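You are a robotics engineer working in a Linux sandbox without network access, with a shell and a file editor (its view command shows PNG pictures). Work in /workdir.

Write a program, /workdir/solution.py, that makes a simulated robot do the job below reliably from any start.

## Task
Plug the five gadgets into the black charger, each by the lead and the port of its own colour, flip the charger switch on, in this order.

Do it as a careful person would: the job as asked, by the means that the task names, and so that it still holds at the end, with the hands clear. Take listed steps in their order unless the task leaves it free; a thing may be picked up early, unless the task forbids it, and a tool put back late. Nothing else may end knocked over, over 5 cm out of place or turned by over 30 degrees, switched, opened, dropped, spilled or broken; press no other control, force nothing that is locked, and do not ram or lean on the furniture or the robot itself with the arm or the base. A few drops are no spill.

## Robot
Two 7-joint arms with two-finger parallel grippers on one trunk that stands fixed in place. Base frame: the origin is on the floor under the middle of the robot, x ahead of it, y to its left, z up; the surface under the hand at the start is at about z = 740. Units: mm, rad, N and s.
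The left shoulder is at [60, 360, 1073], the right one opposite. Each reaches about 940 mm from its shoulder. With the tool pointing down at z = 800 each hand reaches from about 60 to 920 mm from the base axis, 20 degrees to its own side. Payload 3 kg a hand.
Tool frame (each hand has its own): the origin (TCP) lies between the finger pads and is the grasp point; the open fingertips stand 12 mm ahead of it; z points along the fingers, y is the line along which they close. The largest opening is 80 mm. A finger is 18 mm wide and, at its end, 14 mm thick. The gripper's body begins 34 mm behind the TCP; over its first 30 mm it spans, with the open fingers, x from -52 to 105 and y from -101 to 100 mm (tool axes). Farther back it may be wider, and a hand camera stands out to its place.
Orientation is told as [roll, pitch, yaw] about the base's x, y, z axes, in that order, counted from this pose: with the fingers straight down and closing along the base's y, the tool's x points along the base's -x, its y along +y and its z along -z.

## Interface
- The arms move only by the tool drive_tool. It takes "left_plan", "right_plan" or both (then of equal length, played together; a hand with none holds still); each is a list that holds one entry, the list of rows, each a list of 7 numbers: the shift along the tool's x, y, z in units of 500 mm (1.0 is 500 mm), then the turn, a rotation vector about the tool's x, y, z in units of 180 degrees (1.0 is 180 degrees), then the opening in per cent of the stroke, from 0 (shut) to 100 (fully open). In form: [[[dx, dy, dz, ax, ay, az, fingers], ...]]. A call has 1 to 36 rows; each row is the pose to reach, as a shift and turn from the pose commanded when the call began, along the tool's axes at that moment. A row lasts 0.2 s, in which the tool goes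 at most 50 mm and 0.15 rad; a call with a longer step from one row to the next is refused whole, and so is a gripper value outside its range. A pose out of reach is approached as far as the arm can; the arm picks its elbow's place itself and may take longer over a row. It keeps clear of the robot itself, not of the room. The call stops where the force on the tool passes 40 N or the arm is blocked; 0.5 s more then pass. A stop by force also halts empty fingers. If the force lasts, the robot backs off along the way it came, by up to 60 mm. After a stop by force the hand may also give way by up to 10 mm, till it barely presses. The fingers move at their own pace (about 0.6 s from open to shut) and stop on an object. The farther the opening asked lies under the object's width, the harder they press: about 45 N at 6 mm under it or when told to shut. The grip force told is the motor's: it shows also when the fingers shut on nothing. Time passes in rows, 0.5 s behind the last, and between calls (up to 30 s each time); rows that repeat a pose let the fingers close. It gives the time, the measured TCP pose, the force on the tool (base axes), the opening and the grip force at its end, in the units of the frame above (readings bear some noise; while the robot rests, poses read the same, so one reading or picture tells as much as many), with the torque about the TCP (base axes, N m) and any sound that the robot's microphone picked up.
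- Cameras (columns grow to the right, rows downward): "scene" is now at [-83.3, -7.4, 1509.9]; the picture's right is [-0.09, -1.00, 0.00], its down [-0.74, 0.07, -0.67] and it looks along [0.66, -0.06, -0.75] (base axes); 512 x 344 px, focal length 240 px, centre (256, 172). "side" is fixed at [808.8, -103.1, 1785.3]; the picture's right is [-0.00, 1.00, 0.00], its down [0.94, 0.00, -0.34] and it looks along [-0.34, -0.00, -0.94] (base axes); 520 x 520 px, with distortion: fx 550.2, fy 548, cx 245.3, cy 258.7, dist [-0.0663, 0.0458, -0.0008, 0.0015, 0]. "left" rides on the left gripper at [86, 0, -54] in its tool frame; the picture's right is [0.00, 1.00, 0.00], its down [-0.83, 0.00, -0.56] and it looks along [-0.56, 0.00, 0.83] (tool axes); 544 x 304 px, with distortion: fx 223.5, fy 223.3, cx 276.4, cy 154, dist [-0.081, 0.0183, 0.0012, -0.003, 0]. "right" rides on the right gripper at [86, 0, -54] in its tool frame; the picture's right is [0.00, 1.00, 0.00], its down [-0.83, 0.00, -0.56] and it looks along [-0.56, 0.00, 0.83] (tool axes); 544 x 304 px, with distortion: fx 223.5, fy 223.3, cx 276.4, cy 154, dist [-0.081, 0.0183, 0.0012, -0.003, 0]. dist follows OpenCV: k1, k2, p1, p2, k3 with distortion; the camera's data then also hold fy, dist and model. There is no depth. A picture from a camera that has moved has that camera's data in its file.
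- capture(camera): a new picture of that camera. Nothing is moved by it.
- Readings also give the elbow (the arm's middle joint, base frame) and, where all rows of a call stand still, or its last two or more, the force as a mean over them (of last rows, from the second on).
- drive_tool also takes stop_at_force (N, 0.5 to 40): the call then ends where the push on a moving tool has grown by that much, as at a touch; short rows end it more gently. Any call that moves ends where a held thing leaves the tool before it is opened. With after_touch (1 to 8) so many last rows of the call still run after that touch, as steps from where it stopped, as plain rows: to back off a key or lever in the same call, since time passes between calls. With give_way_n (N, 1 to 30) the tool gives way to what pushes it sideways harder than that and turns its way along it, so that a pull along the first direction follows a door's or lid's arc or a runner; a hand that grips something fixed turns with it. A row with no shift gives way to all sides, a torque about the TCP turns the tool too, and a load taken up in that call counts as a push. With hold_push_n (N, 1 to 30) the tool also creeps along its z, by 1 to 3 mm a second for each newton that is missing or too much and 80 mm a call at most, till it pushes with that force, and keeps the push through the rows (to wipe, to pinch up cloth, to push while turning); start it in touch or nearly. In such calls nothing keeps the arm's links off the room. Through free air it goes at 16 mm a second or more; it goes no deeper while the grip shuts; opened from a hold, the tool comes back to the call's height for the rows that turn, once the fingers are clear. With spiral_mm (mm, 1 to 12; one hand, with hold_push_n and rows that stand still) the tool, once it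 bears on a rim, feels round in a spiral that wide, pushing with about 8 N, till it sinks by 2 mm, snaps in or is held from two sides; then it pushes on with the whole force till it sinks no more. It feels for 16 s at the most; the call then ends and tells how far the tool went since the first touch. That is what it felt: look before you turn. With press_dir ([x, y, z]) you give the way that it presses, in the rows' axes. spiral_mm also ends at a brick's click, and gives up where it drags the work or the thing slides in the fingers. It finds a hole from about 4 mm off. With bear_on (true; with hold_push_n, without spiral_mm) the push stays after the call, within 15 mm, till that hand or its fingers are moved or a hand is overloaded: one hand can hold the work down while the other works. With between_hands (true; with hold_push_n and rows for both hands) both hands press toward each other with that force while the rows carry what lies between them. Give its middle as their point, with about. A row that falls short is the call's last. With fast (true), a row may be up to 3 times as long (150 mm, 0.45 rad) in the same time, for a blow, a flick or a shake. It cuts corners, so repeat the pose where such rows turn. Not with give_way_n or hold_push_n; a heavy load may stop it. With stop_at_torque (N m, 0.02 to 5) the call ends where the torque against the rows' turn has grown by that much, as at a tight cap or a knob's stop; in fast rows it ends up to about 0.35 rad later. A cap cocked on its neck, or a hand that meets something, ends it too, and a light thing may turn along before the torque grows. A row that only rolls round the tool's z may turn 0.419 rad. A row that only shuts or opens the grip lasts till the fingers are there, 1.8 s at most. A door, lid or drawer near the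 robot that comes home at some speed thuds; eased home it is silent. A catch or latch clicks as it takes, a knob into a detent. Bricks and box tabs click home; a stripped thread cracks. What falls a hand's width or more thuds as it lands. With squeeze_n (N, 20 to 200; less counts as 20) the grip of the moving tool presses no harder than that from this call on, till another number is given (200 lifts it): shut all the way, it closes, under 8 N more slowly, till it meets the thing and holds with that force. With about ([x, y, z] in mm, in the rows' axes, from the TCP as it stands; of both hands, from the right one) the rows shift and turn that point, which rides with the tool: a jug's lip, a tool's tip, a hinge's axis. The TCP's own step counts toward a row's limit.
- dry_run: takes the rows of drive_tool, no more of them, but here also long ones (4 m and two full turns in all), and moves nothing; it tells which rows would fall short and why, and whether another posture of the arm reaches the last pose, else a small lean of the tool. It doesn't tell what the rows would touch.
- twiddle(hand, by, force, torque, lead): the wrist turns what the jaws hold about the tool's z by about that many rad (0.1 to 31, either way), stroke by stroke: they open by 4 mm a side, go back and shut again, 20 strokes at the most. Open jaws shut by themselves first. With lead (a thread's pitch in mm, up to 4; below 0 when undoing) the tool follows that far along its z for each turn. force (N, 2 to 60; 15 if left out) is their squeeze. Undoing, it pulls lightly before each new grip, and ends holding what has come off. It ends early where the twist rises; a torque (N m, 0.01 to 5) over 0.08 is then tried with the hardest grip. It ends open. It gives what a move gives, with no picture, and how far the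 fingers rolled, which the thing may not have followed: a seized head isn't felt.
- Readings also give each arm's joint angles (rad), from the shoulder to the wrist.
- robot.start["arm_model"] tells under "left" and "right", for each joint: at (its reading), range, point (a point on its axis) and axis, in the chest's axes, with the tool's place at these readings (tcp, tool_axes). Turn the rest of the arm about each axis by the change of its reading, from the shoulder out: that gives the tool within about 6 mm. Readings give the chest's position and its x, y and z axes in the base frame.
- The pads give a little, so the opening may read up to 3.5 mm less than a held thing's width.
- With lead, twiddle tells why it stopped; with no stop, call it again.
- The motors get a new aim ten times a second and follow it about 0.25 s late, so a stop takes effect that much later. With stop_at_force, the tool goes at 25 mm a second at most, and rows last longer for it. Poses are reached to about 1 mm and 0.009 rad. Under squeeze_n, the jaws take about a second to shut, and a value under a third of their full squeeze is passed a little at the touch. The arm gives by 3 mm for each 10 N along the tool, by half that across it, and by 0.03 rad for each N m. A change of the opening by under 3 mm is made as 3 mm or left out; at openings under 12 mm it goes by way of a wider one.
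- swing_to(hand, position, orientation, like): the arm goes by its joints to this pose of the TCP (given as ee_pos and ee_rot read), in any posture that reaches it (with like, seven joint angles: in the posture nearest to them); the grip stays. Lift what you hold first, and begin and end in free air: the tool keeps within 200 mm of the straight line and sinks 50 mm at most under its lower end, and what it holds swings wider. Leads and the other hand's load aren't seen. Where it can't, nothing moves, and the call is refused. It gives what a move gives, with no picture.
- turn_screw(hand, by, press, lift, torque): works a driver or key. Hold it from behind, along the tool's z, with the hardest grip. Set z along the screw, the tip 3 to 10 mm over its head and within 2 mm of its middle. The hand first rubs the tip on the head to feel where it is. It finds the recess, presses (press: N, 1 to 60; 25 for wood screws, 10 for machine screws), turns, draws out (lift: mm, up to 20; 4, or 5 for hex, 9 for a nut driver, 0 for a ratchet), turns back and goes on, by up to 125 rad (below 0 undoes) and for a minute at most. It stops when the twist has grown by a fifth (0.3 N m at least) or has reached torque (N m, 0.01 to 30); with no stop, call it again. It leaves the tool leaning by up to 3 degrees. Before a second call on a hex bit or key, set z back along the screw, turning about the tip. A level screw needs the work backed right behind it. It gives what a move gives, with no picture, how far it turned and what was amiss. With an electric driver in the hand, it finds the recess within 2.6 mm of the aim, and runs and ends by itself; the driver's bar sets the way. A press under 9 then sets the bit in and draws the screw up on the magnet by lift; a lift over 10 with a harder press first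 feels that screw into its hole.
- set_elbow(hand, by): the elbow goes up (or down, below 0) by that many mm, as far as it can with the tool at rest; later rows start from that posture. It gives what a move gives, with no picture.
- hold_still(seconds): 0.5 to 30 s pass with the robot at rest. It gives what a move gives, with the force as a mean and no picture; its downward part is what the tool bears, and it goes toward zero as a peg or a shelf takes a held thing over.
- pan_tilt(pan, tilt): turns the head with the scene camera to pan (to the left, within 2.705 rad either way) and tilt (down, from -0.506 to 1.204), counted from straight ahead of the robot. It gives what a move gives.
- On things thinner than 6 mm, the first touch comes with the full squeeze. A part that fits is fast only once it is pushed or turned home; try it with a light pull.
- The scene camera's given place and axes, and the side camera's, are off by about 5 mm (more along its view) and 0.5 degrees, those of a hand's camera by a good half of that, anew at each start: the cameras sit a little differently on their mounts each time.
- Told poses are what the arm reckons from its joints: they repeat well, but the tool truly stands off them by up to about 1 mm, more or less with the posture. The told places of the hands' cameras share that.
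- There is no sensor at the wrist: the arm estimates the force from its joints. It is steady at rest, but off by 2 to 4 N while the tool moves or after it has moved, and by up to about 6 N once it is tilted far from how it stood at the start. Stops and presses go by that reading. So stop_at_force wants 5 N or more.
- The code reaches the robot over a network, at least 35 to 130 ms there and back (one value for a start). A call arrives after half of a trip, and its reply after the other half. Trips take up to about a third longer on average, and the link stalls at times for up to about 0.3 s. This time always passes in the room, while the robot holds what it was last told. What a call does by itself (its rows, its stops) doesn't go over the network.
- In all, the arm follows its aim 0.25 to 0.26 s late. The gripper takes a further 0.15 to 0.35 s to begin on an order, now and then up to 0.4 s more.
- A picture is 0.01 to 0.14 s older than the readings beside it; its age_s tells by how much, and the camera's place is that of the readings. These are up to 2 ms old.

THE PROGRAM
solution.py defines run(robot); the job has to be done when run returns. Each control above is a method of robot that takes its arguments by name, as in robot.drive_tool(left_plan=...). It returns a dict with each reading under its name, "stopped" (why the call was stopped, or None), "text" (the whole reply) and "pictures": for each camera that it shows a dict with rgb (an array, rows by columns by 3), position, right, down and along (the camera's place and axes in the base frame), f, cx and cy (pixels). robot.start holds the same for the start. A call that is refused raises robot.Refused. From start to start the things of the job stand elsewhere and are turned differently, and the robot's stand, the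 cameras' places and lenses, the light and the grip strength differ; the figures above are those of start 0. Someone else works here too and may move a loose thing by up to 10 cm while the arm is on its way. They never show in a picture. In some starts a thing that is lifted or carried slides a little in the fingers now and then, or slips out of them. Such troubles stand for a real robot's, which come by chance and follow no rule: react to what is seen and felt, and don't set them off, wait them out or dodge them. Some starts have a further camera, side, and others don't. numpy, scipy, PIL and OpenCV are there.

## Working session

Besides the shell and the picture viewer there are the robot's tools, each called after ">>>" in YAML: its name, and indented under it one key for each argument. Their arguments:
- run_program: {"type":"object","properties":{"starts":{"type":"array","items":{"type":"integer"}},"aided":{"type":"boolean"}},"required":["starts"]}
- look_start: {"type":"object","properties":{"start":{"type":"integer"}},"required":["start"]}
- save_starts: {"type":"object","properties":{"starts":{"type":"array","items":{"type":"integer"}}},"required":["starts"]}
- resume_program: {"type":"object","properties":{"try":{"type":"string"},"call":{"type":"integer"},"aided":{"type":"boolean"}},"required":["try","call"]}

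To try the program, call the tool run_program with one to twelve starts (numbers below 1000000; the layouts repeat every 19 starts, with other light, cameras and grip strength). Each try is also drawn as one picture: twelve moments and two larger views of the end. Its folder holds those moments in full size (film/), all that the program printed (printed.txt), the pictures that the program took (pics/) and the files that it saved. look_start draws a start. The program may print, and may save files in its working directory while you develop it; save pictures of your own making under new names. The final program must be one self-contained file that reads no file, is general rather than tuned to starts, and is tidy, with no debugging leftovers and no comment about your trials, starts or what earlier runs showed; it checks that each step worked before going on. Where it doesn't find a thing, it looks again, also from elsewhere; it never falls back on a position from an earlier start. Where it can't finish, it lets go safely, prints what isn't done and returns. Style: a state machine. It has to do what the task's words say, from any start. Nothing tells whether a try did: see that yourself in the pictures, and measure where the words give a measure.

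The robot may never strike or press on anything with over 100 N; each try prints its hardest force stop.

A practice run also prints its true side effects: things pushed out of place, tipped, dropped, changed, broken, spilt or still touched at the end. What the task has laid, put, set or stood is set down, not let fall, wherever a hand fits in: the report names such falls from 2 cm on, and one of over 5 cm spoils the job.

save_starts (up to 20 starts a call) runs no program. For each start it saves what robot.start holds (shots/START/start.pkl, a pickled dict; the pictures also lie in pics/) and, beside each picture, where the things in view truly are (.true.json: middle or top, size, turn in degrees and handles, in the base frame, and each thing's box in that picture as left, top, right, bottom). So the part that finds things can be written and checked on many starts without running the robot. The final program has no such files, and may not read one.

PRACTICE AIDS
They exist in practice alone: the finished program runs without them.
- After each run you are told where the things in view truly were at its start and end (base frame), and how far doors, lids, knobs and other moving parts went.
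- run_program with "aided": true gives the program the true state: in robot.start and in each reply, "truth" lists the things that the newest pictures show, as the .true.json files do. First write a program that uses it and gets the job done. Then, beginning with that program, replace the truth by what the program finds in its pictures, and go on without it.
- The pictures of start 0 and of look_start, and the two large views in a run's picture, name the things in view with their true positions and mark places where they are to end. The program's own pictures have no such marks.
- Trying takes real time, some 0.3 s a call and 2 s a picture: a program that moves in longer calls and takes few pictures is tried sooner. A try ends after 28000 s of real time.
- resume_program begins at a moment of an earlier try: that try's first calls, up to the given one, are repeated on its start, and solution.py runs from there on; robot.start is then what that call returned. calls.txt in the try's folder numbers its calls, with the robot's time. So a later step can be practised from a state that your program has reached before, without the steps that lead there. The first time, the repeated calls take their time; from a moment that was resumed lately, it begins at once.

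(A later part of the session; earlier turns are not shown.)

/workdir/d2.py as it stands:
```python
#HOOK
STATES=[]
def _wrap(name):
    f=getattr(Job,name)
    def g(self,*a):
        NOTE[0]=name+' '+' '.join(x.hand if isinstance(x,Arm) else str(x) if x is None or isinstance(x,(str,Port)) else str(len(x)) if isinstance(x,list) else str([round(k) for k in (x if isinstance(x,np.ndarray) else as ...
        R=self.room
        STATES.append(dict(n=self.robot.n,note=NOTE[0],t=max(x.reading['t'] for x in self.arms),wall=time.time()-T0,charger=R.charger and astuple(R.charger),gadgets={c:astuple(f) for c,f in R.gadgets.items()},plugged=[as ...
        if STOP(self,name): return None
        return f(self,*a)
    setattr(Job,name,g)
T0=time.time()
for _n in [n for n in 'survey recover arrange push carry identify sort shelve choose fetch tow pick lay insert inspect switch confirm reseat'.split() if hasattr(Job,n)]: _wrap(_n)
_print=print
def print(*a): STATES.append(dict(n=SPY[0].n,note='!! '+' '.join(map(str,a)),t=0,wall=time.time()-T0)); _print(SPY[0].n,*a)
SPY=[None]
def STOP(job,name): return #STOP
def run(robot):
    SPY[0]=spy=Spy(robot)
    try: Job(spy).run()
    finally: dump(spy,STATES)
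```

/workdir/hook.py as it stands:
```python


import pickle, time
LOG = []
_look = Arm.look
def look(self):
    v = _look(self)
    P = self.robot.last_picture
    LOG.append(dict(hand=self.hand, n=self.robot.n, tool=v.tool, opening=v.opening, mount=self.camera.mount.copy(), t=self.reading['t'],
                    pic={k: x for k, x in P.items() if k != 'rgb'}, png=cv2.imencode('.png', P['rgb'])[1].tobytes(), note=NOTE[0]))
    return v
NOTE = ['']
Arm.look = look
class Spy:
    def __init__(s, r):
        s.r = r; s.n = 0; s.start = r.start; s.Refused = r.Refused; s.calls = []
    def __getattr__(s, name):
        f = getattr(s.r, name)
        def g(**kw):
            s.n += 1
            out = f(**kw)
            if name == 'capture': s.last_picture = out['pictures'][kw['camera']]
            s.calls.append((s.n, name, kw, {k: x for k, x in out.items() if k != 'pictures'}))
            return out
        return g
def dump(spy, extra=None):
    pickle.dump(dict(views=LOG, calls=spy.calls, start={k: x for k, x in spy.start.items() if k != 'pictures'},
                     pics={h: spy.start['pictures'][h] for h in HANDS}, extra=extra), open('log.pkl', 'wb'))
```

View /workdir/v/a.png

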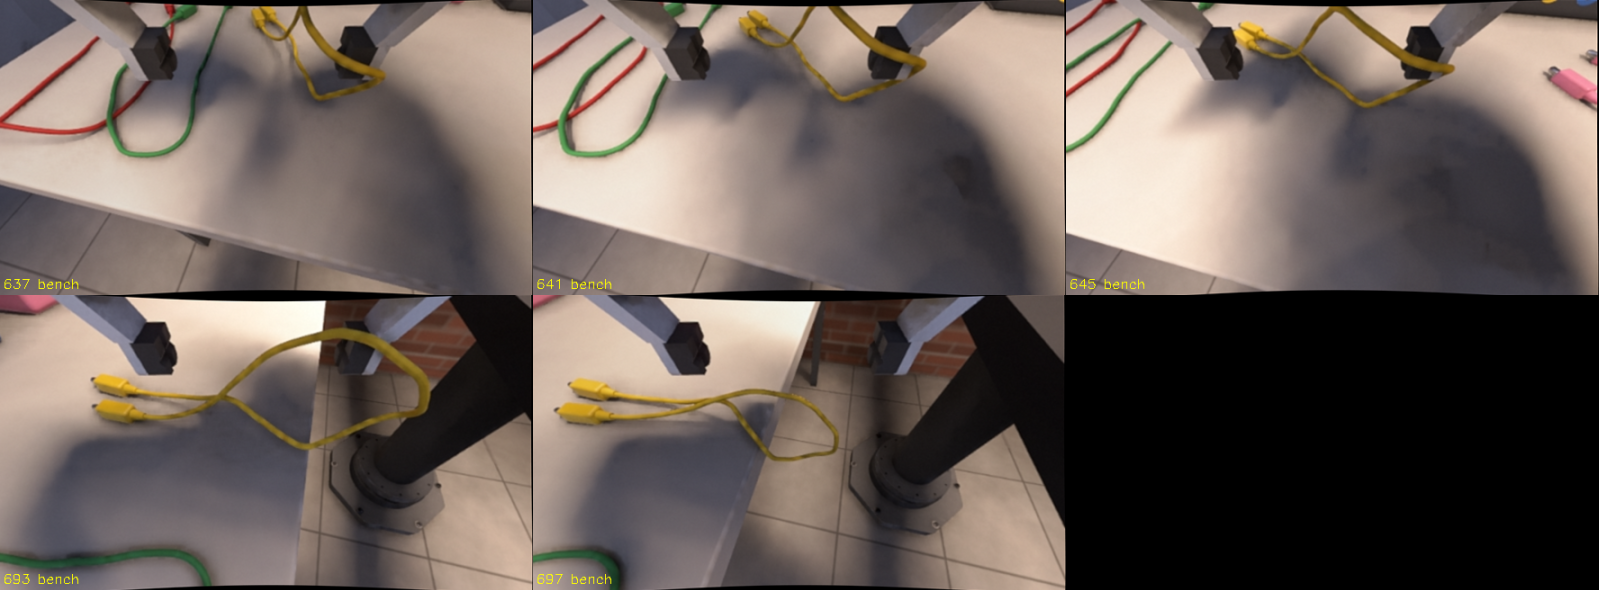

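```bash
cd /workdir && ls && wc -l src/* && cat mk.sh build.sh
```

```text
build.sh
cam.py
col.py
core.py
core23.py
d1.py
d2.py
d3.py
dev.py
dry.npy
e1.py
e10.py
e2.py
e3.py
e4.py
e5.py
e6.py
e7.py
e8.py
e9.py
ed.py
hook.py
ins.py
lib0.py
m1.py
m2.py
mk.sh
mont.py
o0.pkl
o0.txt
o1.pkl
o1.txt
p1.py
p2.py
p3.py
p4.py
pics
pk.py
rooms.pkl
rooms19.pkl
runs
shots
show.py
solution.py
src
src_v14
src_v15
src_v16
src_v17
src_v18
src_v20
src_v21
src_v22
src_v23
src_v24
start0
t1.py
t10.py
t11.py
t12.py
t13.py
t14.py
t15.py
t16.py
t17.py
t18.py
t19.py
t2.py
t20.py
t21.py
t22.py
t23.py
t24.py
t25.py
t26.py
t27.py
t28.py
t29.py
t3.py
t30.py
t31.py
t32.py
t33.py
t34.py
t35.py
t36.py
t37.py
t38.py
t39.py
t4.py
t40.py
t41.py
t42.py
t43.py
t44.py
t45.py
t46.py
t47.py
t48.py
t49.py
t5.py
t50.py
t51.py
t52.py
t53.py
t54.py
t55.py
t56.py
t57.py
t58.py
t59.py
t6.py
t60.py
t61.py
t62.py
t63.py
t64.py
t65.py
t66.py
t67.py
t68.py
t69.py
t7.py
t70.py
t71.py
t72.py
t73.py
t74.py
t75.py
t76.py
t77.py
t78.py
t79.py
t8.py
t80.py
t81.py
t82.py
t83.py
t9.py
tl.py
top.py
v
vw.py
x1.py
x2.py
x5.pkl
    36 src/a_head.py
    72 src/b_geom.py
    82 src/c_shapes.py
   280 src/d_view.py
   156 src/e_fit.py
   221 src/f_arm.py
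   326 src/g_room.py
   430 src/h_plan.py
   637 src/i_job.py
  2240 total
#!/bin/bash
# mk.sh [stop condition]: dev build with logging
cd /workdir; ./build.sh
python - "$1" <<'P'
import sys
s=open('d2.py').read().replace('#HOOK',open('hook.py').read()).replace('#STOP',sys.argv[1] or 'False')
open('solution.py','w').write(open('core.py').read()+s)
P
python -c "import ast;ast.parse(open('solution.py').read())"
#!/bin/bash
# build.sh [dev]: concatenate the parts
cd /workdir; cat src/[a-y]_*.py > core.py
if [ "$1" = final ]; then cp core.py solution.py; elif [ -n "$1" ]; then cat core.py $1 > solution.py; fi
```

```bash
cd /workdir && cat src/g_room.py
```

```text
# --------------------------------------------------------------------------- the room

@dataclass(frozen=True)
class Port:
    colour: str
    on_charger: bool

    def __str__(self):
        return f"the {self.colour} " + ("port of the charger" if self.on_charger else "gadget")


# The two ports of each lead; the one on the left is plugged in first.
PORTS = [Port(colour, on_charger) for colour, gadget in GADGETS.items()
         for on_charger in (gadget.side < 0, gadget.side > 0)]


def seat_in(frame):
    """The frame of a plug that is home in the port with this frame."""
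    return Frame.at(frame.to_base([-PLUG_HALF, 0, PORT_HEIGHT - PLUG_AXIS]), frame.yaw)


class Chart:
    """A map of the leads on the table, as they were last seen from above."""
    CELL = 1.5

    def __init__(self, charger):
        self.frame = charger
        self.local = grid(np.arange(TABLE_FRONT + 9, 0, self.CELL),
                          np.arange(8 - TABLE_HALF, TABLE_HALF - 8, self.CELL), [3])[:, :, 0]
        self.points = charger.to_base(self.local)
        self.leads = {colour: np.zeros(self.points.shape[:2], np.float32) for colour in COLOURS}
        self.update([], [])

    def update(self, views, screens):
        """Take each place from the view that shows it most steeply, and not at its very side."""
        least = np.full(self.points.shape[:2], 1.4)
        for view, screen in zip(views, screens):
            sight = view.origin - self.points
            slant = np.linalg.norm(sight[..., :2], axis=2) / sight[..., 2]
            shown = view.sample(~screen, self.points) > 0.9
            inner = cv2.erode(view.camera.inside.astype(np.uint8), np.ones((1, 31)), borderValue=0)
            best = shown & (view.sample(inner, self.points) > 0.9) & (slant < least)
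            least[best] = slant[best]
            for colour, layer in view.cords(self.points, shown).items():
                self.leads[colour][best] = layer[best]
        self.cords = np.max(list(self.leads.values()), axis=0)
        self.bulk = self.thick(self.cords)

    @staticmethod
    def thick(layer):
        """What is left of a layer without its single cords."""
        return cv2.morphologyEx(layer, cv2.MORPH_OPEN,
                                cv2.getStructuringElement(cv2.MORPH_ELLIPSE, (7, 7)))

    def sample(self, layer, points):
        cells = ((self.frame.to_local(points) - self.local[0, 0])[..., :2] / self.CELL).round()
        cells = cells.astype(int)
        return layer[tuple(np.moveaxis(cells.clip(0, np.subtract(layer.shape, 1)), -1, 0))]

    def others(self, colour):
        return self.cords - self.leads[colour]

    def trace(self, colour):
        """The points of a lead, without stray patches of its colour."""
        shown = cv2.blur(self.leads[colour], (2, 2)) > 0.45
        _, parts = cv2.connectedComponents(cv2.dilate(shown.astype(np.uint8), np.ones((17, 17))))
        sizes = np.bincount(parts[shown], minlength=parts.max() + 1)
        return self.points[shown & (sizes[parts] > max(40, 0.2 * sizes.max()))]

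    def buried(self, colour):
        """How much of the other leads lies in gaps of a lead, and so on top of it."""
        own = self.leads[colour]
        gaps = np.max([np.minimum(np.roll(own, (i, j), (0, 1)), np.roll(own, (-i, -j), (0, 1)))
                       for i in range(8) for j in range(-7, 8)], axis=0)
        return float(np.sum((gaps > 0.5) & (self.others(colour) > 0.5)))

    def distance_to_others(self, colour, points):
        others = cv2.blur(self.others(colour), (3, 3)) > 0.5
        distances = cv2.distanceTransform((~others).astype(np.uint8), cv2.DIST_L2, 3)
        return self.sample(distances, points) * self.CELL

    def clutter(self, colour, points, spread=21):
        """How much of the leads lies around points; the given colour counts less."""
        layer = cv2.GaussianBlur(self.cords - 0.75 * self.leads[colour], (0, 0), spread / self.CELL)
        return self.sample(layer, points)


class Room:
    """What is known of the things on the table, and the space that they take."""

    def __init__(self):
        self.table = 740.0
        self.charger = None
        self.gadgets = {}
        self.backed = {}
        self.sockets = {}
        self.queue = list(FIRST_LEADS)
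        self.plugged = set()
        self.chart = None
        self.misses = []

    def things(self):
        """For each thing its frame and its boxes, the plugs in it included."""
        things = {colour: (frame, GADGETS[colour].boxes) for colour, frame in self.gadgets.items()}
        if self.charger:
            things.update(charger=(self.charger, CHARGER), batten=(self.charger, (BATTEN,)))
        for port in self.plugged:
            name, v = ("charger", self.sockets[port.colour]) if port.on_charger else (port.colour, 0)
            frame, boxes = things[name]
            things[name] = frame, boxes + (tuple(np.add(SEATED_PLUG, (0, 0, v, v, 0, 0))),)
        return things

    def frame(self, port):
        if port.on_charger:
            return self.charger.shifted(dv=self.sockets[port.colour])
        return self.gadgets[port.colour]

    def seat(self, port):
        return seat_in(self.frame(port))

    def slot(self, colour, v, gap=0.0):
        """The frame of a gadget that stands with its back to the batten."""
        return self.charger.shifted(BATTEN[0] - GADGETS[colour].depth - gap, v)

    def stance(self, colour):
        """A gadget's gap to the batten, the v of its back, and its turn."""
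        frame = self.gadgets[colour]
        u, v, _ = self.charger.to_local(frame.to_base([GADGETS[colour].depth, 0, 0]))
        return BATTEN[0] - u, v, wrap(frame.yaw - self.charger.yaw)

    def has_plug(self, colour):
        return Port(colour, False) in self.plugged

    def is_backed(self, colour):
        """Whether a gadget still stands where it was felt to meet the batten."""
        frame, felt = self.gadgets[colour], self.backed.get(colour)
        return felt is not None and frame.distance(felt) < 7 and abs(wrap(frame.yaw - felt.yaw)) < 6

    def clearance(self, points, radii=0.0, without=()):
        """How far balls stay from the nearest thing; below zero if they are in it."""
        radii = np.broadcast_to(radii, len(points))
        low = points[:, 2] - radii < self.table + 250
        points, radii, least = points[low], radii[low], 30.0
        for name, (frame, boxes) in self.things().items():
            if name in without:
                continue
            local, limits = frame.to_local(points), np.reshape(boxes, (-1, 3, 2))
            near = (np.maximum(limits[..., 0].min(axis=0) - local, local - limits[..., 1].max(axis=0))
                    .max(axis=1) - radii < least)
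            if near.any():
                out = np.maximum(limits[:, None, :, 0] - local[near],
                                 local[near] - limits[:, None, :, 1])
                distance = np.linalg.norm(out.clip(0), axis=2) + out.max(axis=2).clip(None, 0)
                least = min(least, float((distance - radii[near]).min()))
        return least

    def hand_clearance(self, arm, poses, opening, without=(), fingers=True):
        path = poses[:1] + between(poses, 20, 10)
        points, radii = map(np.concatenate, zip(*[arm.balls(pose, opening, fingers)
                                                  for pose in path]))
        lowest = min(np.min(hand_points(0)[1] @ pose.rotation[2]) + pose.z for pose in path)
        return min(self.clearance(points, radii, without), lowest - self.table - 8)

    def gadget_clearance(self, colour, frames, without=()):
        points = np.vstack([frame.to_base(GADGETS[colour].points) for frame in frames])
        return self.clearance(points, without=(colour, *without))

    def screen(self, view, point=None, without=()):
        """Mask of what the fingers and the things cover; with a point, only of those things
        that may stand in front of it."""
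        solids = []
        for name, (frame, boxes) in self.things().items():
            for limits in boxes[name in without:]:
                if point is not None and name not in without:
                    ends = frame.to_local([view.origin, point])[:, :2]
                    if ((ends < limits[0:4:2]).all(axis=0) | (ends > limits[1:4:2]).all(axis=0)).any():
                        continue
                if limits[1] > 0 or point is None:
                    solids.append(frame.to_base(box(*limits)))
        return view.cover(solids, grow=1) | ~view.clear

    def fit_gadget(self, views, colour, frame, reaches=(10, 5, 2, 1)):
        """Fit a gadget from a guess. Keeps the fit, and returns the share that is confirmed."""
        self.gadgets[colour] = frame
        middle = frame.to_base([GADGETS[colour].depth / 2, 0, 0])
        screens = [self.screen(view, middle, (colour,)) for view in views]
        self.gadgets[colour], confirmed = fit_outline(views, frame, [GADGETS[colour].base], colour,
                                                      screens, reaches)
        return confirmed

    def in_sight(self, views, colour):
        """Whether any of the views has a good part of a gadget's place in sight, from near by."""
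        frame = self.gadgets[colour]
        face = frame.to_base(grid([0], np.linspace(-30, 30, 7), np.linspace(5, 40, 5))[0])
        return any(abs(view.origin[1] - frame.y) < 280
                   and view.sample(~self.screen(view, frame.origin, (colour,)), face).mean() > 0.8
                   for view in views)

    def astray(self, views, colour):
        """Whether a patch of a gadget's colour, far bigger than a plug, shows among the leads."""
        patches = [cv2.erode(view.paint[colour] * ~self.screen(view), np.ones((15, 15))) for view in views]
        return any(view.sample(patch, self.chart.points + 40 * UP).max() > 0.6
                   for view, patch in zip(views, patches))

    def still_there(self, views, colour):
        """Whether a gadget stands where it was. If it has only shifted, its frame follows."""
        known = self.gadgets[colour]
        confirmed = self.fit_gadget(views, colour, known, (8, 4, 2))
        fit = self.gadgets[colour]
        if confirmed < 0.5 or (fit.distance(known) < 6 and abs(wrap(fit.yaw - known.yaw)) < 5):
            self.gadgets[colour] = known
        return confirmed >= 0.5

    def find_gadgets(self, views):
        """Find the gadgets that aren't where they were. Returns those that aren't found; they keep
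        their last places."""
        known = dict(self.gadgets)
        lost = [colour for colour in COLOURS if not (colour in known and self.still_there(views, colour))]
        places = grid(np.arange(350, 1080, 6), np.arange(-700, 700, 6), [self.table])[:, :, 0]
        peaks = {}
        for colour in lost:
            votes, looks = 0, 1
            for view, height in itertools.product(views, (12, 40)):
                paint = cv2.morphologyEx(view.paint[colour], cv2.MORPH_OPEN, np.ones((4, 4)))
                votes = votes + view.sample(paint * view.clear, places + height * UP)
                looks = looks + view.sample(view.clear, places + height * UP)
            votes, peaks[colour] = cv2.blur(votes / looks, (9, 9)), []
            for _ in range(3):
                middle = places.reshape(-1, 3)[np.argmax(votes)]
                votes[np.linalg.norm(places - middle, axis=2) < 100] = 0
                peaks[colour].append(Frame.at(middle, 0).shifted(-GADGETS[colour].depth / 2))
            self.gadgets[colour] = peaks[colour][0]
        lost = [colour for colour in lost if self.search_gadget(views, colour, peaks[colour]) < 0.35]
        self.gadgets.update({colour: known[colour] for colour in lost if colour in known})
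        return lost

    def search_gadget(self, views, colour, places):
        """Fit a gadget from guesses around its likely places, and keep the best."""
        half, fits = GADGETS[colour].depth / 2, []
        for rough, (du, dv) in itertools.product(places, ((0, 0), (18, 0), (-18, 0), (0, 18), (0, -18))):
            for turn in (-28, 0, 28):
                self.fit_gadget(views, colour, rough.shifted(half + du, dv, turn).shifted(-half),
                                (14, 8, 4))
                fits.append((self.fit_gadget(views, colour, self.gadgets[colour], (3, 1.5)),
                             self.gadgets[colour]))
            confirmed, self.gadgets[colour] = max(fits, key=lambda fit: fit[0])
            if confirmed > 0.55:
                break
        return confirmed

    def read_rings(self, view):
        """Learn the v of the charger's port of each colour. True if all the rings show clearly."""
        angles = np.linspace(0, 2 * np.pi, 12, endpoint=False)
        ring = np.column_stack([0 * angles, 9 * np.cos(angles), 9 * np.sin(angles) + PORT_HEIGHT])
        points = self.charger.to_base(ring + np.outer(SOCKETS, [0, 1, 0])[:, None])
        shares = np.array([view.sample(view.paint[colour], points).mean(axis=1) for colour in COLOURS])
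        colours, order = linear_sum_assignment(shares, maximize=True)
        if np.sum(shares[colours, order] > 0.3) >= 4:
            self.sockets = dict(zip(COLOURS, SOCKETS[order]))
        return bool(self.sockets)

    def plugs_in(self, view, colour, centre, radius):
        """The plugs that lie on the table near a point, as (score, frame), where the chart has a
        lead of their colour."""
        chart, body = self.chart, grid(np.arange(-24, 11, 2), (-2, 0, 2), [3])
        own = chart.leads[colour] - chart.others(colour)
        return [(score, frame) for score, frame
                in find_plugs(view, PLUG_PAINT[colour], self.screen(view), centre, radius)
                if score > 0.55 and chart.sample(own, frame.to_base(body)).mean() > 0.05]

    def chart_leads(self, views, afresh=False):
        if afresh:
            self.chart = Chart(self.charger)
        self.chart.update(views, [self.screen(view) for view in views])

    def loose_plugs(self, views, colour):
        """The frames of as many plugs on the table as are still to go in, if they show."""
        middle = self.charger.to_base([TABLE_FRONT / 2, 0, 0])
        plugs = distinct([plug for view in views
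                          for plug in self.plugs_in(view, colour, middle, TABLE_HALF)])
        return [frame for _, frame in plugs[:2 - len(self.anchors(colour))]]

    def at_edge(self, points):
        u, v, _ = self.charger.to_local(points).T
        return (u < TABLE_FRONT + 15) | (np.abs(v) > TABLE_HALF - 15)

    def lane(self, colour):
        """The frame of the bend of a lead in its lane, or in the next one that is free."""
        side = GADGETS[colour].side
        row = [other for other in self.queue[::-1] + [colour] if GADGETS[other].side == side]
        return self.charger.shifted(*LANES[side][row.index(colour)])

    def enqueue(self, colour):
        """Give a lead its turn before the others of its side, which wait farther out."""
        if colour not in self.queue:
            self.queue.insert(len(FIRST_LEADS), colour)

    def in_lane(self, colour, play):
        u, v, _ = self.lane(colour).to_local(self.chart.trace(colour)).T
        return len(u) > 0 and np.mean((np.abs(v) < play) & (u < HALF_LEAD[colour] + 110)) > 0.85

    def lane_clutter(self, colour):
        """How much of the other leads lies in a lead's lane."""
        points = self.lane(colour).to_base(grid(np.arange(-20, HALF_LEAD[colour] + 40, 2),
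                                                np.arange(-40, 41, 2), [0]))
        return self.chart.sample(self.chart.others(colour), points).mean()

    def anchors(self, colour):
        """The frames of the ports in which a lead is plugged."""
        return [self.frame(port) for port in self.plugged if port.colour == colour]

    def plug_share(self, view, port):
        """How much of the place of a port's plug has its colour, or None if the place is hidden."""
        points = self.seat(port).to_base(grid(np.arange(-20, -1, 2), (-2.5, 0, 2.5), [PLUG_AXIS]))
        paint = PLUG_PAINT[port.colour]
        shown = view.sample(view.clear & ~view.foreign(paint), points) > 0.9
        return view.sample(view.paint[paint], points)[shown].mean() if shown.mean() > 0.4 else None

    def lamp_lit(self, view):
        """Whether the charger's lamp stands out from the black around it."""
        steps = np.arange(-9, 9.1, 0.5)
        light = view.sample(view.rgb[..., 1] * view.clear,
                            self.charger.to_base(LAMP + grid(steps, steps, [0])[:, :, 0]))
        return np.percentile(light, 98) > 1.6 * np.median(light) + 30
```

```bash
cd /workdir && cat src/i_job.py
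```

```text
# --------------------------------------------------------------------------- the job

class Trouble(Exception):
    """A step didn't work; the hand lets go and the room is looked at anew."""


class Job:
    """The state machine. Each state does its step, checks it, and returns the next state."""
    MAX_STEPS, MAX_SETBACKS = 400, 30

    def __init__(self, robot):
        self.robot, self.room, self.sounds = robot, Room(), Counter()
        self.arms = [Arm(robot, hand, self.sounds) for hand in HANDS]
        self.plan = Planner(self.room, self.arms)
        self.setbacks, self.times_laid = Counter(), Counter()
        self.unsorted, self.homes = [-1, 1], {}
        self.subject = None
        self.resting_height = None
        self.switched_on = False

    def run(self):
        state = self.survey
        for _ in range(self.MAX_STEPS):
            try:
                state = state()
            except (Trouble, self.robot.Refused) as trouble:
                state = self.setback(self.subject, trouble, self.recover)
            if state is None or sum(self.setbacks.values()) > self.MAX_SETBACKS:
                break
        self.finish()

    def setback(self, subject, what, state):
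        print(what)
        self.setbacks[subject] += 1
        return state

    # ---- moving about

    def move(self, *poses, **options):
        """Follow a path; gently if what the hand holds could catch on a lead that is plugged in."""
        if self.resting_height is not None and self.room.plugged:
            options.setdefault("stop_at_force", 20)
        if not self.arm.move(*poses, **options):
            raise Trouble(f"The {self.arm.hand} hand was stopped on its way.")

    def go(self, *goals, opening=None, step=45.0):
        """Take the working arm on a free path to the first of the poses that it can reach. The
        tool only leans out beyond the line of the forearm with the elbow aside, for then the
        wrist can turn over."""
        arm = self.arm
        if not goals:
            raise Trouble("There is no room for the hand.")
        if arm.bend(goals[0]) < 6 and arm.elbow_aside < 130:
            arm.raise_elbow(-60)
        for halfway, by in ((False, 0), (False, -80), (False, 300), (True, 300), (False, -80)):
            if halfway:
                yaw = (arm.aim.yaw + arm.wound(goals[0]).yaw) / 2
                self.travel([Pose.at(arm.aim.position + [ahead, 0, 60], yaw) for ahead in (0, 70, -70)],
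                            opening, step)
            if by:
                arm.raise_elbow(by)
            if self.travel(goals, opening, step):
                return
        raise Trouble(f"The {arm.hand} hand has no free path.")

    def travel(self, goals, opening, step):
        arm = self.arm
        for goal in goals:
            for path in self.plan.routes(arm, goal, arm.opening if opening is None else opening):
                if arm.reaches(*path):
                    self.move(*path, opening=opening, step=step, rest=1)
                    arm.reckon()
                    return True
        return False

    def look_from(self, *poses, **options):
        self.go(*poses, **options)
        return self.arm.look()

    def park(self):
        """Take the working arm up and out to its side, in the plain posture. With the wrist turned
        over it only gets up by leaning more, and close to the trunk it may only get free by a swing."""
        arm = self.arm
        pose = Pose(590, arm.side * 500, 1080)
        if np.linalg.norm(arm.aim.position - pose.position) > 10:
            high = [replace(arm.aim, x=arm.aim.x - back, lean=arm.aim.lean + lean).at_least(1070)
                    for lean in (0, 25, 45) for back in (0, 70, 140)]
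            try:
                self.go(pose, *high, opening=80)
            except Trouble:
                if arm.aim.x > 430:
                    raise
                arm.swing_to(Pose(430, arm.side * 300, 1080))
        if np.linalg.norm(arm.aim.position - pose.position) > 10 or arm.contortion > 0.6:
            arm.swing_to(pose)

    def work_with(self, arm):
        if arm is not self.arm or arm.contortion > 1.15:
            self.park()
            self.arm = arm

    def let_go(self):
        """Set down whatever the hand holds, open it and draw it back."""
        arm = self.arm
        if self.resting_height is not None and arm.width > 0.5:
            arm.move(replace(arm.aim, z=self.resting_height), step=4, stop_at_force=10)
            if arm.aim.x < 430 and arm.aim.z > self.resting_height + 20:  # cramped by the trunk
                arm.move(replace(arm.aim, x=arm.aim.x + 70, z=self.resting_height), step=4,
                         stop_at_force=10)
        self.resting_height = None
        if arm.opening == 0:
            arm.grip(PLUG_OPENING if arm.width < 20 else 80)
        arm.move(arm.aim.moved(-45 * arm.aim.rotation[:, 2]), step=15)

    # ---- states: finding things

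    def survey(self):
        """Find the charger and the gadgets, each time from somewhat different places."""
        room, views, self.subject = self.room, [], "survey"
        shift = min(self.setbacks["survey"], 1) * 50 * heading(137 * self.setbacks["survey"])
        for arm in (self.arm, *self.arms):
            self.arm = arm
            self.park()
        for arm in self.arms:
            self.work_with(arm)
            poses = (Pose(560, arm.side * 380, 1010), Pose(700, arm.side * 260, 1030, 0, -15),
                     Pose(560, arm.side * 250, 1030, 0, -35), Pose(580, arm.side * 30, 1010))
            own = [self.look_from(pose.moved(shift * [0.4, 1, 0]), pose, opening=80) for pose in poses]
            if not (arm.camera.mount.any() or calibrate(own)):
                return self.setback("survey", "The fingers don't show clearly.", self.survey)
            views += own[1:]
        room.charger = room.charger or find_charger(views, room.table)
        if room.charger is None:
            return self.setback("survey", "The charger isn't found.", self.survey)
        if missing := [colour for colour in room.find_gadgets(views) if not room.has_plug(colour)]:
            return self.setback("survey", f"Gadgets not found: {', '.join(missing)}.", self.survey)
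        return self.arrange

    def recover(self):
        self.let_go()
        return self.survey

    def sight_gadget(self, colour):
        """Look at a gadget from close by."""
        view = self.look_from(*self.plan.gadget_sights(self.arm, colour), opening=80)
        if self.room.fit_gadget([view], colour, self.room.gadgets[colour]) < 0.4:
            raise Trouble(f"The {colour} gadget isn't where it was.")

    # ---- states: backing the gadgets

    def unbacked(self):
        """The gadgets that don't stand in their slots. One with its plug in is left alone, unless
        it keeps the hands from a port."""
        room, plan, slots = self.room, self.plan, self.plan.slots()

        def in_place(colour):
            gap, v, turn = room.stance(colour)
            if room.has_plug(colour):
                return (gap < 15 and abs(turn) < 10 or self.setbacks[colour, "arrange"]
                        or all(map(plan.takers, set(PORTS) - room.plugged)))
            return room.is_backed(colour) and abs(v - slots[colour]) < 8

        return [colour for colour in COLOURS if not in_place(colour)]

    def arrange(self):
        """Choose the next gadget to back against the batten, and the way to do it."""
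        room, plan, slots = self.room, self.plan, self.plan.slots()
        todo = [(colour, arm) for colour in self.unbacked()
                for arm in plan.nearer_first(room.gadgets[colour].origin)]
        if not todo:
            return self.choose if room.sockets else self.identify
        pushes = [(self.setbacks[colour, "push"], push[1] > 0,
                   arm is not plan.nearer_first(room.gadgets[colour].origin)[0],
                   arm is not self.arm, push[1] - room.stance(colour)[0], colour, arm)
                  for colour, arm in todo if self.setbacks[colour, "push"] % 3 < 2
                  and (push := plan.push(arm, colour, slots[colour]))]
        if pushes:
            return partial(self.push, *min(pushes, key=lambda push: push[:5])[5:])
        for colour, arm in sorted(todo, key=lambda job: (room.stance(job[0])[0] < -8,
                                                         -abs(plan.drift(job[0])[0] - slots[job[0]]))):
            if any(plan.carry(arm, colour, goal) for goal in plan.stages(colour, slots[colour])):
                return partial(self.carry, colour, arm)
        colour = todo[0][0]
        return self.setback((colour, "arrange"), f"The {colour} gadget can't be brought to the batten.",
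                            self.survey)

    def push(self, colour, arm):
        """Push a gadget back with the fingertips, which also turns it square."""
        room, self.subject = self.room, (colour, "push")
        self.work_with(arm)
        self.sight_gadget(colour)
        push = self.plan.push(arm, colour, self.plan.slots()[colour])
        if push is None or colour not in self.unbacked():
            return self.arrange
        (above, start, *path), left = push
        forward, gap = heading(path[-1].yaw), room.stance(colour)[0]
        self.go(above, opening=PUSH_OPENING)
        self.move(start, step=15)
        arm.move(*path, step=4, stop_at_force=12)
        felt = (not left and (arm.measured.position - path[-1].position) @ forward > -9
                and arm.press(path[-1], forward, lead=3.5, limit=10) < 10)
        here = arm.measured
        room.gadgets[colour] = Frame(here.x, here.y, room.table, here.yaw).shifted(PUSH_TIP)
        self.move(arm.aim.moved(-15 * forward), arm.aim.moved(40 * UP - 35 * forward), step=15)
        self.sight_gadget(colour)
        if felt and room.stance(colour)[0] < 9 and abs(room.stance(colour)[2]) < 5:
            room.backed[colour] = room.gadgets[colour]
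        elif room.stance(colour)[0] > gap - 6:
            return self.setback(self.subject, f"The {colour} gadget didn't slide.", self.arrange)
        return self.arrange

    def carry(self, colour, arm):
        """Lift a gadget a little and set it down in or nearer to its slot. If it meets anything,
        put it back."""
        plan, self.subject = self.plan, (colour, "carry")
        self.work_with(arm)
        self.sight_gadget(colour)
        goal, poses = next(((goal, poses) for goal in plan.stages(colour, plan.slots()[colour])
                            if (poses := plan.carry(arm, colour, goal))), (None, None))
        if poses is None:
            return self.arrange
        above, grip, *path, end = poses
        self.go(above, opening=80)
        self.move(grip, step=5, stop_at_force=10)
        arm.grip(0)
        if abs(arm.width - GADGETS[colour].hold_width) > 8:
            raise Trouble(f"The fingers didn't get the {colour} gadget.")
        self.resting_height = grip.z
        self.move(path[0], step=8)
        if not (arm.move(*path[1:], step=8, stop_at_force=12) and self.set_down(end)):
            if arm.width < 2:
                raise Trouble(f"The {colour} gadget slipped from the fingers.")
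            way = path[:1] + between(path, 8, 3)
            done = np.argmin([np.linalg.norm(pose.position - arm.aim.position) for pose in way])
            self.move(*way[done::-1], step=8)
            self.set_down(grip)
            self.setback(self.subject, f"The {colour} gadget met something on its way.", None)
        self.room.gadgets[colour] = replace(plan.held(colour, arm.aim, goal.yaw - end.yaw),
                                            z=self.room.table)
        self.resting_height = None
        arm.grip(80)
        self.move(arm.aim.moved(45 * UP), step=15)
        self.setbacks[colour, "push"] += -self.setbacks[colour, "push"] % 3
        self.sight_gadget(colour)
        return self.arrange

    def set_down(self, pose):
        """Lower what the hand holds till it touches. False if that is well above the table."""
        self.arm.move(pose.moved(-2 * UP), step=3, stop_at_force=9)
        return self.arm.measured.z < pose.z + 18

    def identify(self):
        """Look at the charger from the front to learn the colour of each port."""
        charger, self.subject = self.room.charger, "rings"
        point = [-70, 0, 130] + min(self.setbacks["rings"], 1) * 25 * heading(137 * self.setbacks["rings"])
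        poses = [Pose.at(charger.to_base(point + [u, 0, 0]), charger.yaw, 15) for u in (0, -30)]
        if not self.room.read_rings(self.look_from(*poses, opening=80)):
            return self.setback("rings", "The colours of the charger's ports don't show.", self.identify)
        return self.choose

    # ---- states: sorting the leads

    def overview(self):
        """Chart the leads on the working hand's side, after a setback from other places, and see
        that the gadgets there haven't moved."""
        room, side, setbacks = self.room, self.arm.side, sum(self.setbacks.values())
        poses = [Pose.at(room.charger.to_base([-105, side * v, 290])
                         + min(setbacks, 1) * 25 * heading(137 * setbacks), 0, -27) for v in (340, 30)]
        poses.sort(key=lambda pose: abs(pose.y - self.arm.aim.y))
        views = [self.look_from(*[pose.moved([-k, k * side, 0]) for k in (0, 25, 50, 80)], opening=80)
                 for pose in poses]
        if not all(room.still_there(views, colour) for colour in COLOURS
                   if room.in_sight(views, colour) and not room.has_plug(colour)):
            raise Trouble("A gadget isn't where it was.")
        room.chart_leads(views, afresh=True)
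        return views

    def sort(self):
        """Choose the next lead to lay in a lane, the uppermost first. Waiting there, it is clear
        of the others and won't come under a lead that is plugged in before it."""
        room, side, self.subject = self.room, self.unsorted[0], "leads"
        self.work_with(self.arms[side > 0])
        views = self.overview()
        if self.unbacked():
            return self.arrange
        row, tries = [colour for colour in COLOURS if GADGETS[colour].side == side], self.times_laid
        todo = [colour for colour in row if tries[colour] < 6 and not (
            colour in room.queue and room.in_lane(colour, 70 + 20 * tries[colour]))]
        if not todo:
            for colour in row:
                room.enqueue(colour)
            self.unsorted.remove(side)
            return self.choose
        colour = min(todo, key=lambda colour: room.chart.buried(colour) + 100 * room.lane_clutter(colour)
                     + 10 * tries[colour])
        return partial(self.shelve, colour, room.loose_plugs(views, colour))

    def shelve(self, colour, plugs):
        """Lift a lead by its bend and lay it in its lane. Where the bend can't be taken, first
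        draw one end aside."""
        plan, port, self.subject = self.plan, self.next_port(colour), (colour, "lane")
< truncated lines 306-341 >
...r out from under it."""
        arm = self.arm
        for _ in range(3):
            if (way := arm.look().snag(colour)) is None:
                return
            low = replace(arm.aim, z=self.room.table + 27)
            for pose in (low, low.moved(60 * way * [1, 1, 0])):
                if self.plan.fits(arm, [arm.aim, pose], 80, 3):
                    arm.move(pose, opening=80, step=15)
            self.move(arm.aim.moved(45 * UP), step=15)

    # ---- states: plugging in

    def next_port(self, colour):
        return next((port for port in PORTS
                     if port.colour == colour and port not in self.room.plugged), None)

    def choose(self):
        """Look over the table and choose the next plug; of two, the left one for the left port.
        A lead is finished before the next is begun, unless it gives much trouble."""
        room, plan, self.subject = self.room, self.plan, "leads"
        ports = [port for port in map(self.next_port, room.queue) if port]
        if self.unsorted:
            return self.sort
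        if self.one_is_loose():
            return self.inspect
        if not ports:
            return self.switch
        port = min(ports, key=lambda port: self.setbacks[port.colour] // 7)
        colour = port.colour
        if not room.anchors(colour):
            self.work_with(plan.nearer_first(room.lane(colour).shifted(HALF_LEAD[colour]).origin)[0])
        for arm in sorted(self.arms, key=lambda arm: arm is not self.arm):
            self.work_with(arm)
            if plugs := room.loose_plugs(self.overview(), colour):
                break
        if self.unbacked():
            return self.arrange
        if not plugs:
            return self.setback(colour, f"No {colour} plug shows.", partial(self.tow, port, None))
        if (not room.anchors(colour) and self.times_laid[colour, "middle"] < 3
                and all(room.charger.to_local(plug.origin)[1] > 200 for plug in plugs)):
            return partial(self.fetch, colour, plugs)
        options = []
        for plug in plugs:
            cost = (45 * (not plan.lies_free(plug)) + plug.shifted(-80).distance(room.frame(port))
                    + 150 * any(plug.to_local(other.origin)[1] > 10 for other in plugs))
            for arm in filter(partial(plan.plug_sights, plug=plug), plan.nearer_first(plug.origin)):
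                cost_of_arm = 90 * self.setbacks[port, arm] + 20 * (arm is not self.arm)
                if plan.firm_grasp(arm, plug, port):
                    options.append((cost + cost_of_arm, plug, arm))
                elif any(plan.can_take(arm, grasp, plug) for grasp in ANY_GRASPS):
                    options.append((cost + cost_of_arm + 60, plug, arm))
            options.append((cost + 1000, plug, None))
        _, plug, arm = min(options, key=lambda option: option[0])
        if arm is None:
            return self.setback(colour, f"A {colour} plug is hard to get at.",
                                partial(self.tow, port, plug))
        return partial(self.pick, port, plug, arm)

    def fetch(self, colour, plugs):
        """Bring a lead from the left to the middle. From there neither plug has to be carried
        over the other's cord, which would twist it."""
        self.subject = colour
        self.times_laid[colour, "middle"] += 1
        self.hoist(colour, partial(self.plan.lane_hoists, colour=colour, plugs=plugs,
                                   lane=self.plan.middle_lane(self.arm, colour)))
        return self.choose

    def sight_table(self, frame, again=False):
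        """Look at a place on the table from close by; if again, then from elsewhere."""
        poses = self.plan.plug_sights(self.arm, frame)
        view = self.look_from(*poses[len(poses) // 4:] * again, *poses, opening=PLUG_OPENING)
        self.room.chart_leads([view])
        return view

    def pinch(self, grasp, frame):
        """Feel for the table and shut the fingers just over it. Returns how much higher than
        expected they came down; if that is on something thick, they stay open."""
        arm = self.arm
        self.go(grasp.pose(frame).moved(50 * UP))
        pose = arm.wound(grasp.pose(frame))
        floor = pose.z - grasp.lift
        self.move(replace(pose, z=floor + 15), step=15)
        arm.move(replace(pose, z=floor - 2.5), step=1.5, rest=2, stop_at_force=10)
        high = arm.measured.z - floor
        if high < 7.5:
            self.resting_height = floor + (high + 0.7 if high > 2.5 else high + grasp.lift)
            arm.move(replace(pose, z=self.resting_height), step=5)
            arm.grip(0)
        return high

    def tow(self, port, plug):
        """Bring a plug that doesn't show, or that the fingers can't get at, into the open by its
        cord."""
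        self.subject = colour = port.colour
        turn = max(self.setbacks[colour] - 1, 0)
        end = plug.origin if plug else self.plan.hiding_place(colour, turn)
        if end is not None:
            self.hoist(colour, partial(self.plan.end_hoists, port=port, end=end, turn=turn))
        return self.choose

    def pick(self, port, plug, arm):
        """Take up a plug: for its port if it lies free and this hand gets there, else to lay it
        down where that is so."""
        plan, colour, self.subject = self.plan, port.colour, (port, arm)
        self.work_with(arm)
        for again in (False, True):
            if found := self.room.plugs_in(self.sight_table(plug, again), colour, plug.origin, 60):
                break
        else:
            return self.setback(colour, f"The {colour} plug isn't where it was.", self.choose)
        plug = min((frame for _, frame in found), key=plug.distance)
        free = plan.lies_free(plug)
        firm = not self.unsorted and free and plan.firm_grasp(arm, plug, port)
        if self.times_laid[port] > (4 if firm else 2):
            del self.times_laid[port]
            return self.setback(colour, f"The {colour} plug won't lie free.", partial(self.tow, port, plug))
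        grasps = itertools.chain([firm] if firm else [], plan.loose_grasps(arm, plug))
        grasp = next((grasp for grasp in itertools.islice(grasps, 8)
                      if arm.reaches(arm.wound(grasp.pose(plug)))), None)
        if grasp is None:
            return self.setback(colour, f"The fingers have no room at the {colour} plug.",
                                partial(self.tow, port, plug))
        high = self.pinch(grasp, plug)
        if not 8 < arm.width < (17 if free else 13):
            self.let_go()
            return self.setback(colour, f"The fingers didn't get the {colour} plug alone.",
                                partial(self.tow, port, plug) if self.setbacks[colour] % 2 else self.choose)
        self.move(arm.aim.moved(45 * UP), step=15)
        if grasp is firm and high < 2 and 10 < arm.width < 12:
            return partial(self.insert, port, grasp)
        return partial(self.lay, port, plug, replace(grasp, skew=0))

    def lay(self, port, plug, grasp):
        """Lay the held plug on a clear place, with its lead trailing behind it."""
        arm, plan = self.arm, self.plan
        place = plan.resting_place(arm, grasp, plug, port)
        if place is None:
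            self.let_go()
            return self.setback(port.colour, f"There is no place to lay the {port.colour} plug.",
                                partial(self.tow, port, plug))
        self.go(grasp.pose(place.shifted(-LAYING_RUN)).moved(35 * UP), step=25)
        self.move(arm.wound(grasp.pose(place)).moved(12 * UP), step=15)
        self.let_go()
        if self.unsorted:
            return self.sort
        self.times_laid[port] += 1
        taker = min(plan.nearer_first(self.room.frame(port).origin), key=lambda taker: (
            not plan.firm_grasp(taker, place, port), self.setbacks[port, taker]))
        return partial(self.pick, port, place, taker)

    def sight_port(self, port, lean):
        """The frame of a port, from its ring as the hand with the plug sees it, or None."""
        room, frame, views = self.room, self.room.frame(port), []
        places = SOCKETS - room.sockets[port.colour] if port.on_charger else [0]
        for point in PORT_SIGHTS:
            views.append(self.look_from(Pose.at(frame.to_base(point), frame.yaw, lean), step=25))
            if not port.on_charger and len(views) == 1:
                seen = room.fit_gadget(views, port.colour, frame) > 0.3
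                if not (seen and room.is_backed(port.colour)):
                    return None
                frame = replace(room.frame(port), yaw=room.charger.yaw)
            if fit := fit_rings(views, frame, places, port.on_charger, (2, 3, 1, 0.01)):
                return fit
        return None

    def push_home(self, line):
        """Push the held plug ever harder along a line. True once it is heard to snap in."""
        arm, forward, snaps = self.arm, heading(line.yaw), self.sounds["snap"]
        for lead in (3.5, 6, 8.5, 10, 11.5):
            depth = arm.press(line, forward, lead, limit=7)
            if self.sounds["snap"] > snaps or -arm.force @ forward > 31 or depth >= 7:
                break
        arm.move(line.moved((depth + 0.5) * forward), step=2)
        return self.sounds["snap"] > snaps

    def insert(self, port, grasp):
        """Put the held plug into its port, push it home, and see that it stays there."""
        arm, room = self.arm, self.room
        frame = self.sight_port(port, grasp.lean)
        if frame is None:
            self.go(grasp.pose(room.frame(port).shifted(-150)).moved(45 * UP), step=25)
            raise Trouble(f"The ring of {port} isn't where it was.")
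        forward, side = heading(frame.yaw), heading(frame.yaw + 90)
        home = arm.wound(grasp.pose(seat_in(frame)))
        for left, up in ((0, 0), (0, 2.5), (0, -2.5), (2.5, 0), (-2.5, 0)):
            line = home.moved(left * side + up * UP)
            self.move(line.moved(-(PIN + 6) * forward), step=10, rest=1, stop_at_force=35)
            arm.reckon()
            self.move(line.moved(-(PIN + 1) * forward), step=2)
            if self.push_home(line):
                break
        else:
            self.move(home.moved(-40 * forward), home.moved(-70 * forward + 20 * UP), step=10)
            return self.setback(port.colour, f"The plug doesn't go into {port}.",
                                partial(self.lay, port, room.frame(port).shifted(-100), grasp))
        self.resting_height = None
        room.plugged.add(port)
        self.homes[port] = arm, arm.aim
        self.let_go()
        self.check_port(port)
        return self.choose

    def check_port(self, port):
        """See whether a plug is in its port, from further places if need be."""
        shares = []
        for v in (25, -25, 0):
            if v < 0 and not port.on_charger:
                self.sight_gadget(port.colour)
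            frame = self.room.frame(port)
            poses = [Pose.at(frame.to_base([u, v, z]), frame.yaw, lean)
                     for u, z, lean in ((-50, 130, 0), (-60, 190, 0), (-80, 130, 15), (-90, 250, 0))]
            view = self.look_from(*self.plan.fitting(self.arm, poses, PLUG_OPENING), opening=PLUG_OPENING)
            if (share := self.room.plug_share(view, port)) is not None:
                shares.append(share)
                if share > 0.6:
                    return
        if shares:
            self.room.plugged.discard(port)
            self.setback(port.colour, f"There is no plug in {port}.", None)

    def one_is_loose(self):
        """Whether the sounds tell of fewer plugs that are fast than are taken to be in."""
        return self.sounds["snap"] - self.sounds["pop"] < len(self.room.plugged)

    def inspect(self):
        """Look for the plug that was heard to pop out."""
        room, self.subject = self.room, "ports"
        for port in reversed(self.homes):
            if port in room.plugged and self.one_is_loose():
                self.work_with(self.plan.nearer_first(room.frame(port).origin)[0])
                self.check_port(port)
        return self.reseat

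    def reseat(self):
        """Push the plugs home again, the latest first, till the loose one snaps in."""
        self.subject = "ports"
        for port, (arm, home) in reversed(self.homes.items()):
            if port in self.room.plugged and self.one_is_loose():
                self.work_with(arm)
                self.go(home.moved(-45 * home.rotation[:, 2]), opening=PLUG_OPENING)
                if arm.move(home.moved(-3 * heading(home.yaw)), step=4, stop_at_force=10):
                    arm.grip(0)
                    self.push_home(home)
                self.let_go()
        if self.one_is_loose():
            self.sounds["pop"] -= 1
            return self.setback("ports", "No loose plug is found.", self.choose)
        return self.choose

    # ---- states: switching on

    def switch(self):
        """Press the switch's far end ever harder till it clicks, and then on to its stop; after a
        setback, in another way."""
        presses, self.subject = self.plan.switch_presses(), "switch"
        if not presses:
            raise Trouble("There is no room for the hand at the switch.")
        arm, pose = presses[self.setbacks["switch"] % len(presses)]
        self.work_with(arm)
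        self.go(pose.moved(30 * UP), opening=0)
        pose, clicks = arm.wound(pose), self.sounds["click"]
        self.move(pose.moved(4 * UP), step=8)
        for lead in (3, 6, 8.5, 10.5, 12):
            clicked = self.sounds["click"] > clicks
            arm.press(pose, -UP, lead, limit=9)
            if clicked or arm.force[2] > 32:
                break
        self.move(pose.moved(30 * UP), step=10)
        return self.confirm

    def confirm(self):
        """See that the charger's lamp is lit."""
        charger = self.room.charger
        poses = [Pose.at(charger.to_base([u, -40, z]), charger.yaw, lean)
                 for u, z, lean in ((-20, 230, 0), (-60, 130, 10), (-70, 230, 10))]
        self.switched_on = any(self.room.lamp_lit(self.look_from(*poses[first:], opening=80))
                               for first in (0, 1))
        if not self.switched_on:
            return self.setback("switch", "The charger's lamp isn't lit.", self.switch)
        return self.inspect if self.one_is_loose() else None

    def finish(self):
        """Let go, take the hands away and tell what isn't done."""
        try:
            if self.resting_height is not None:
                self.let_go()
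            self.park()
        except (Trouble, self.robot.Refused) as trouble:
            print(trouble)
        undone = [f"{port} has no plug in it" for port in PORTS if port not in self.room.plugged]
        undone += ["the charger isn't switched on"] * (not self.switched_on)
        print("Not done: " + "; ".join(undone) + "." if undone else "All is plugged in and on.")


def run(robot):
    Job(robot).run()
```

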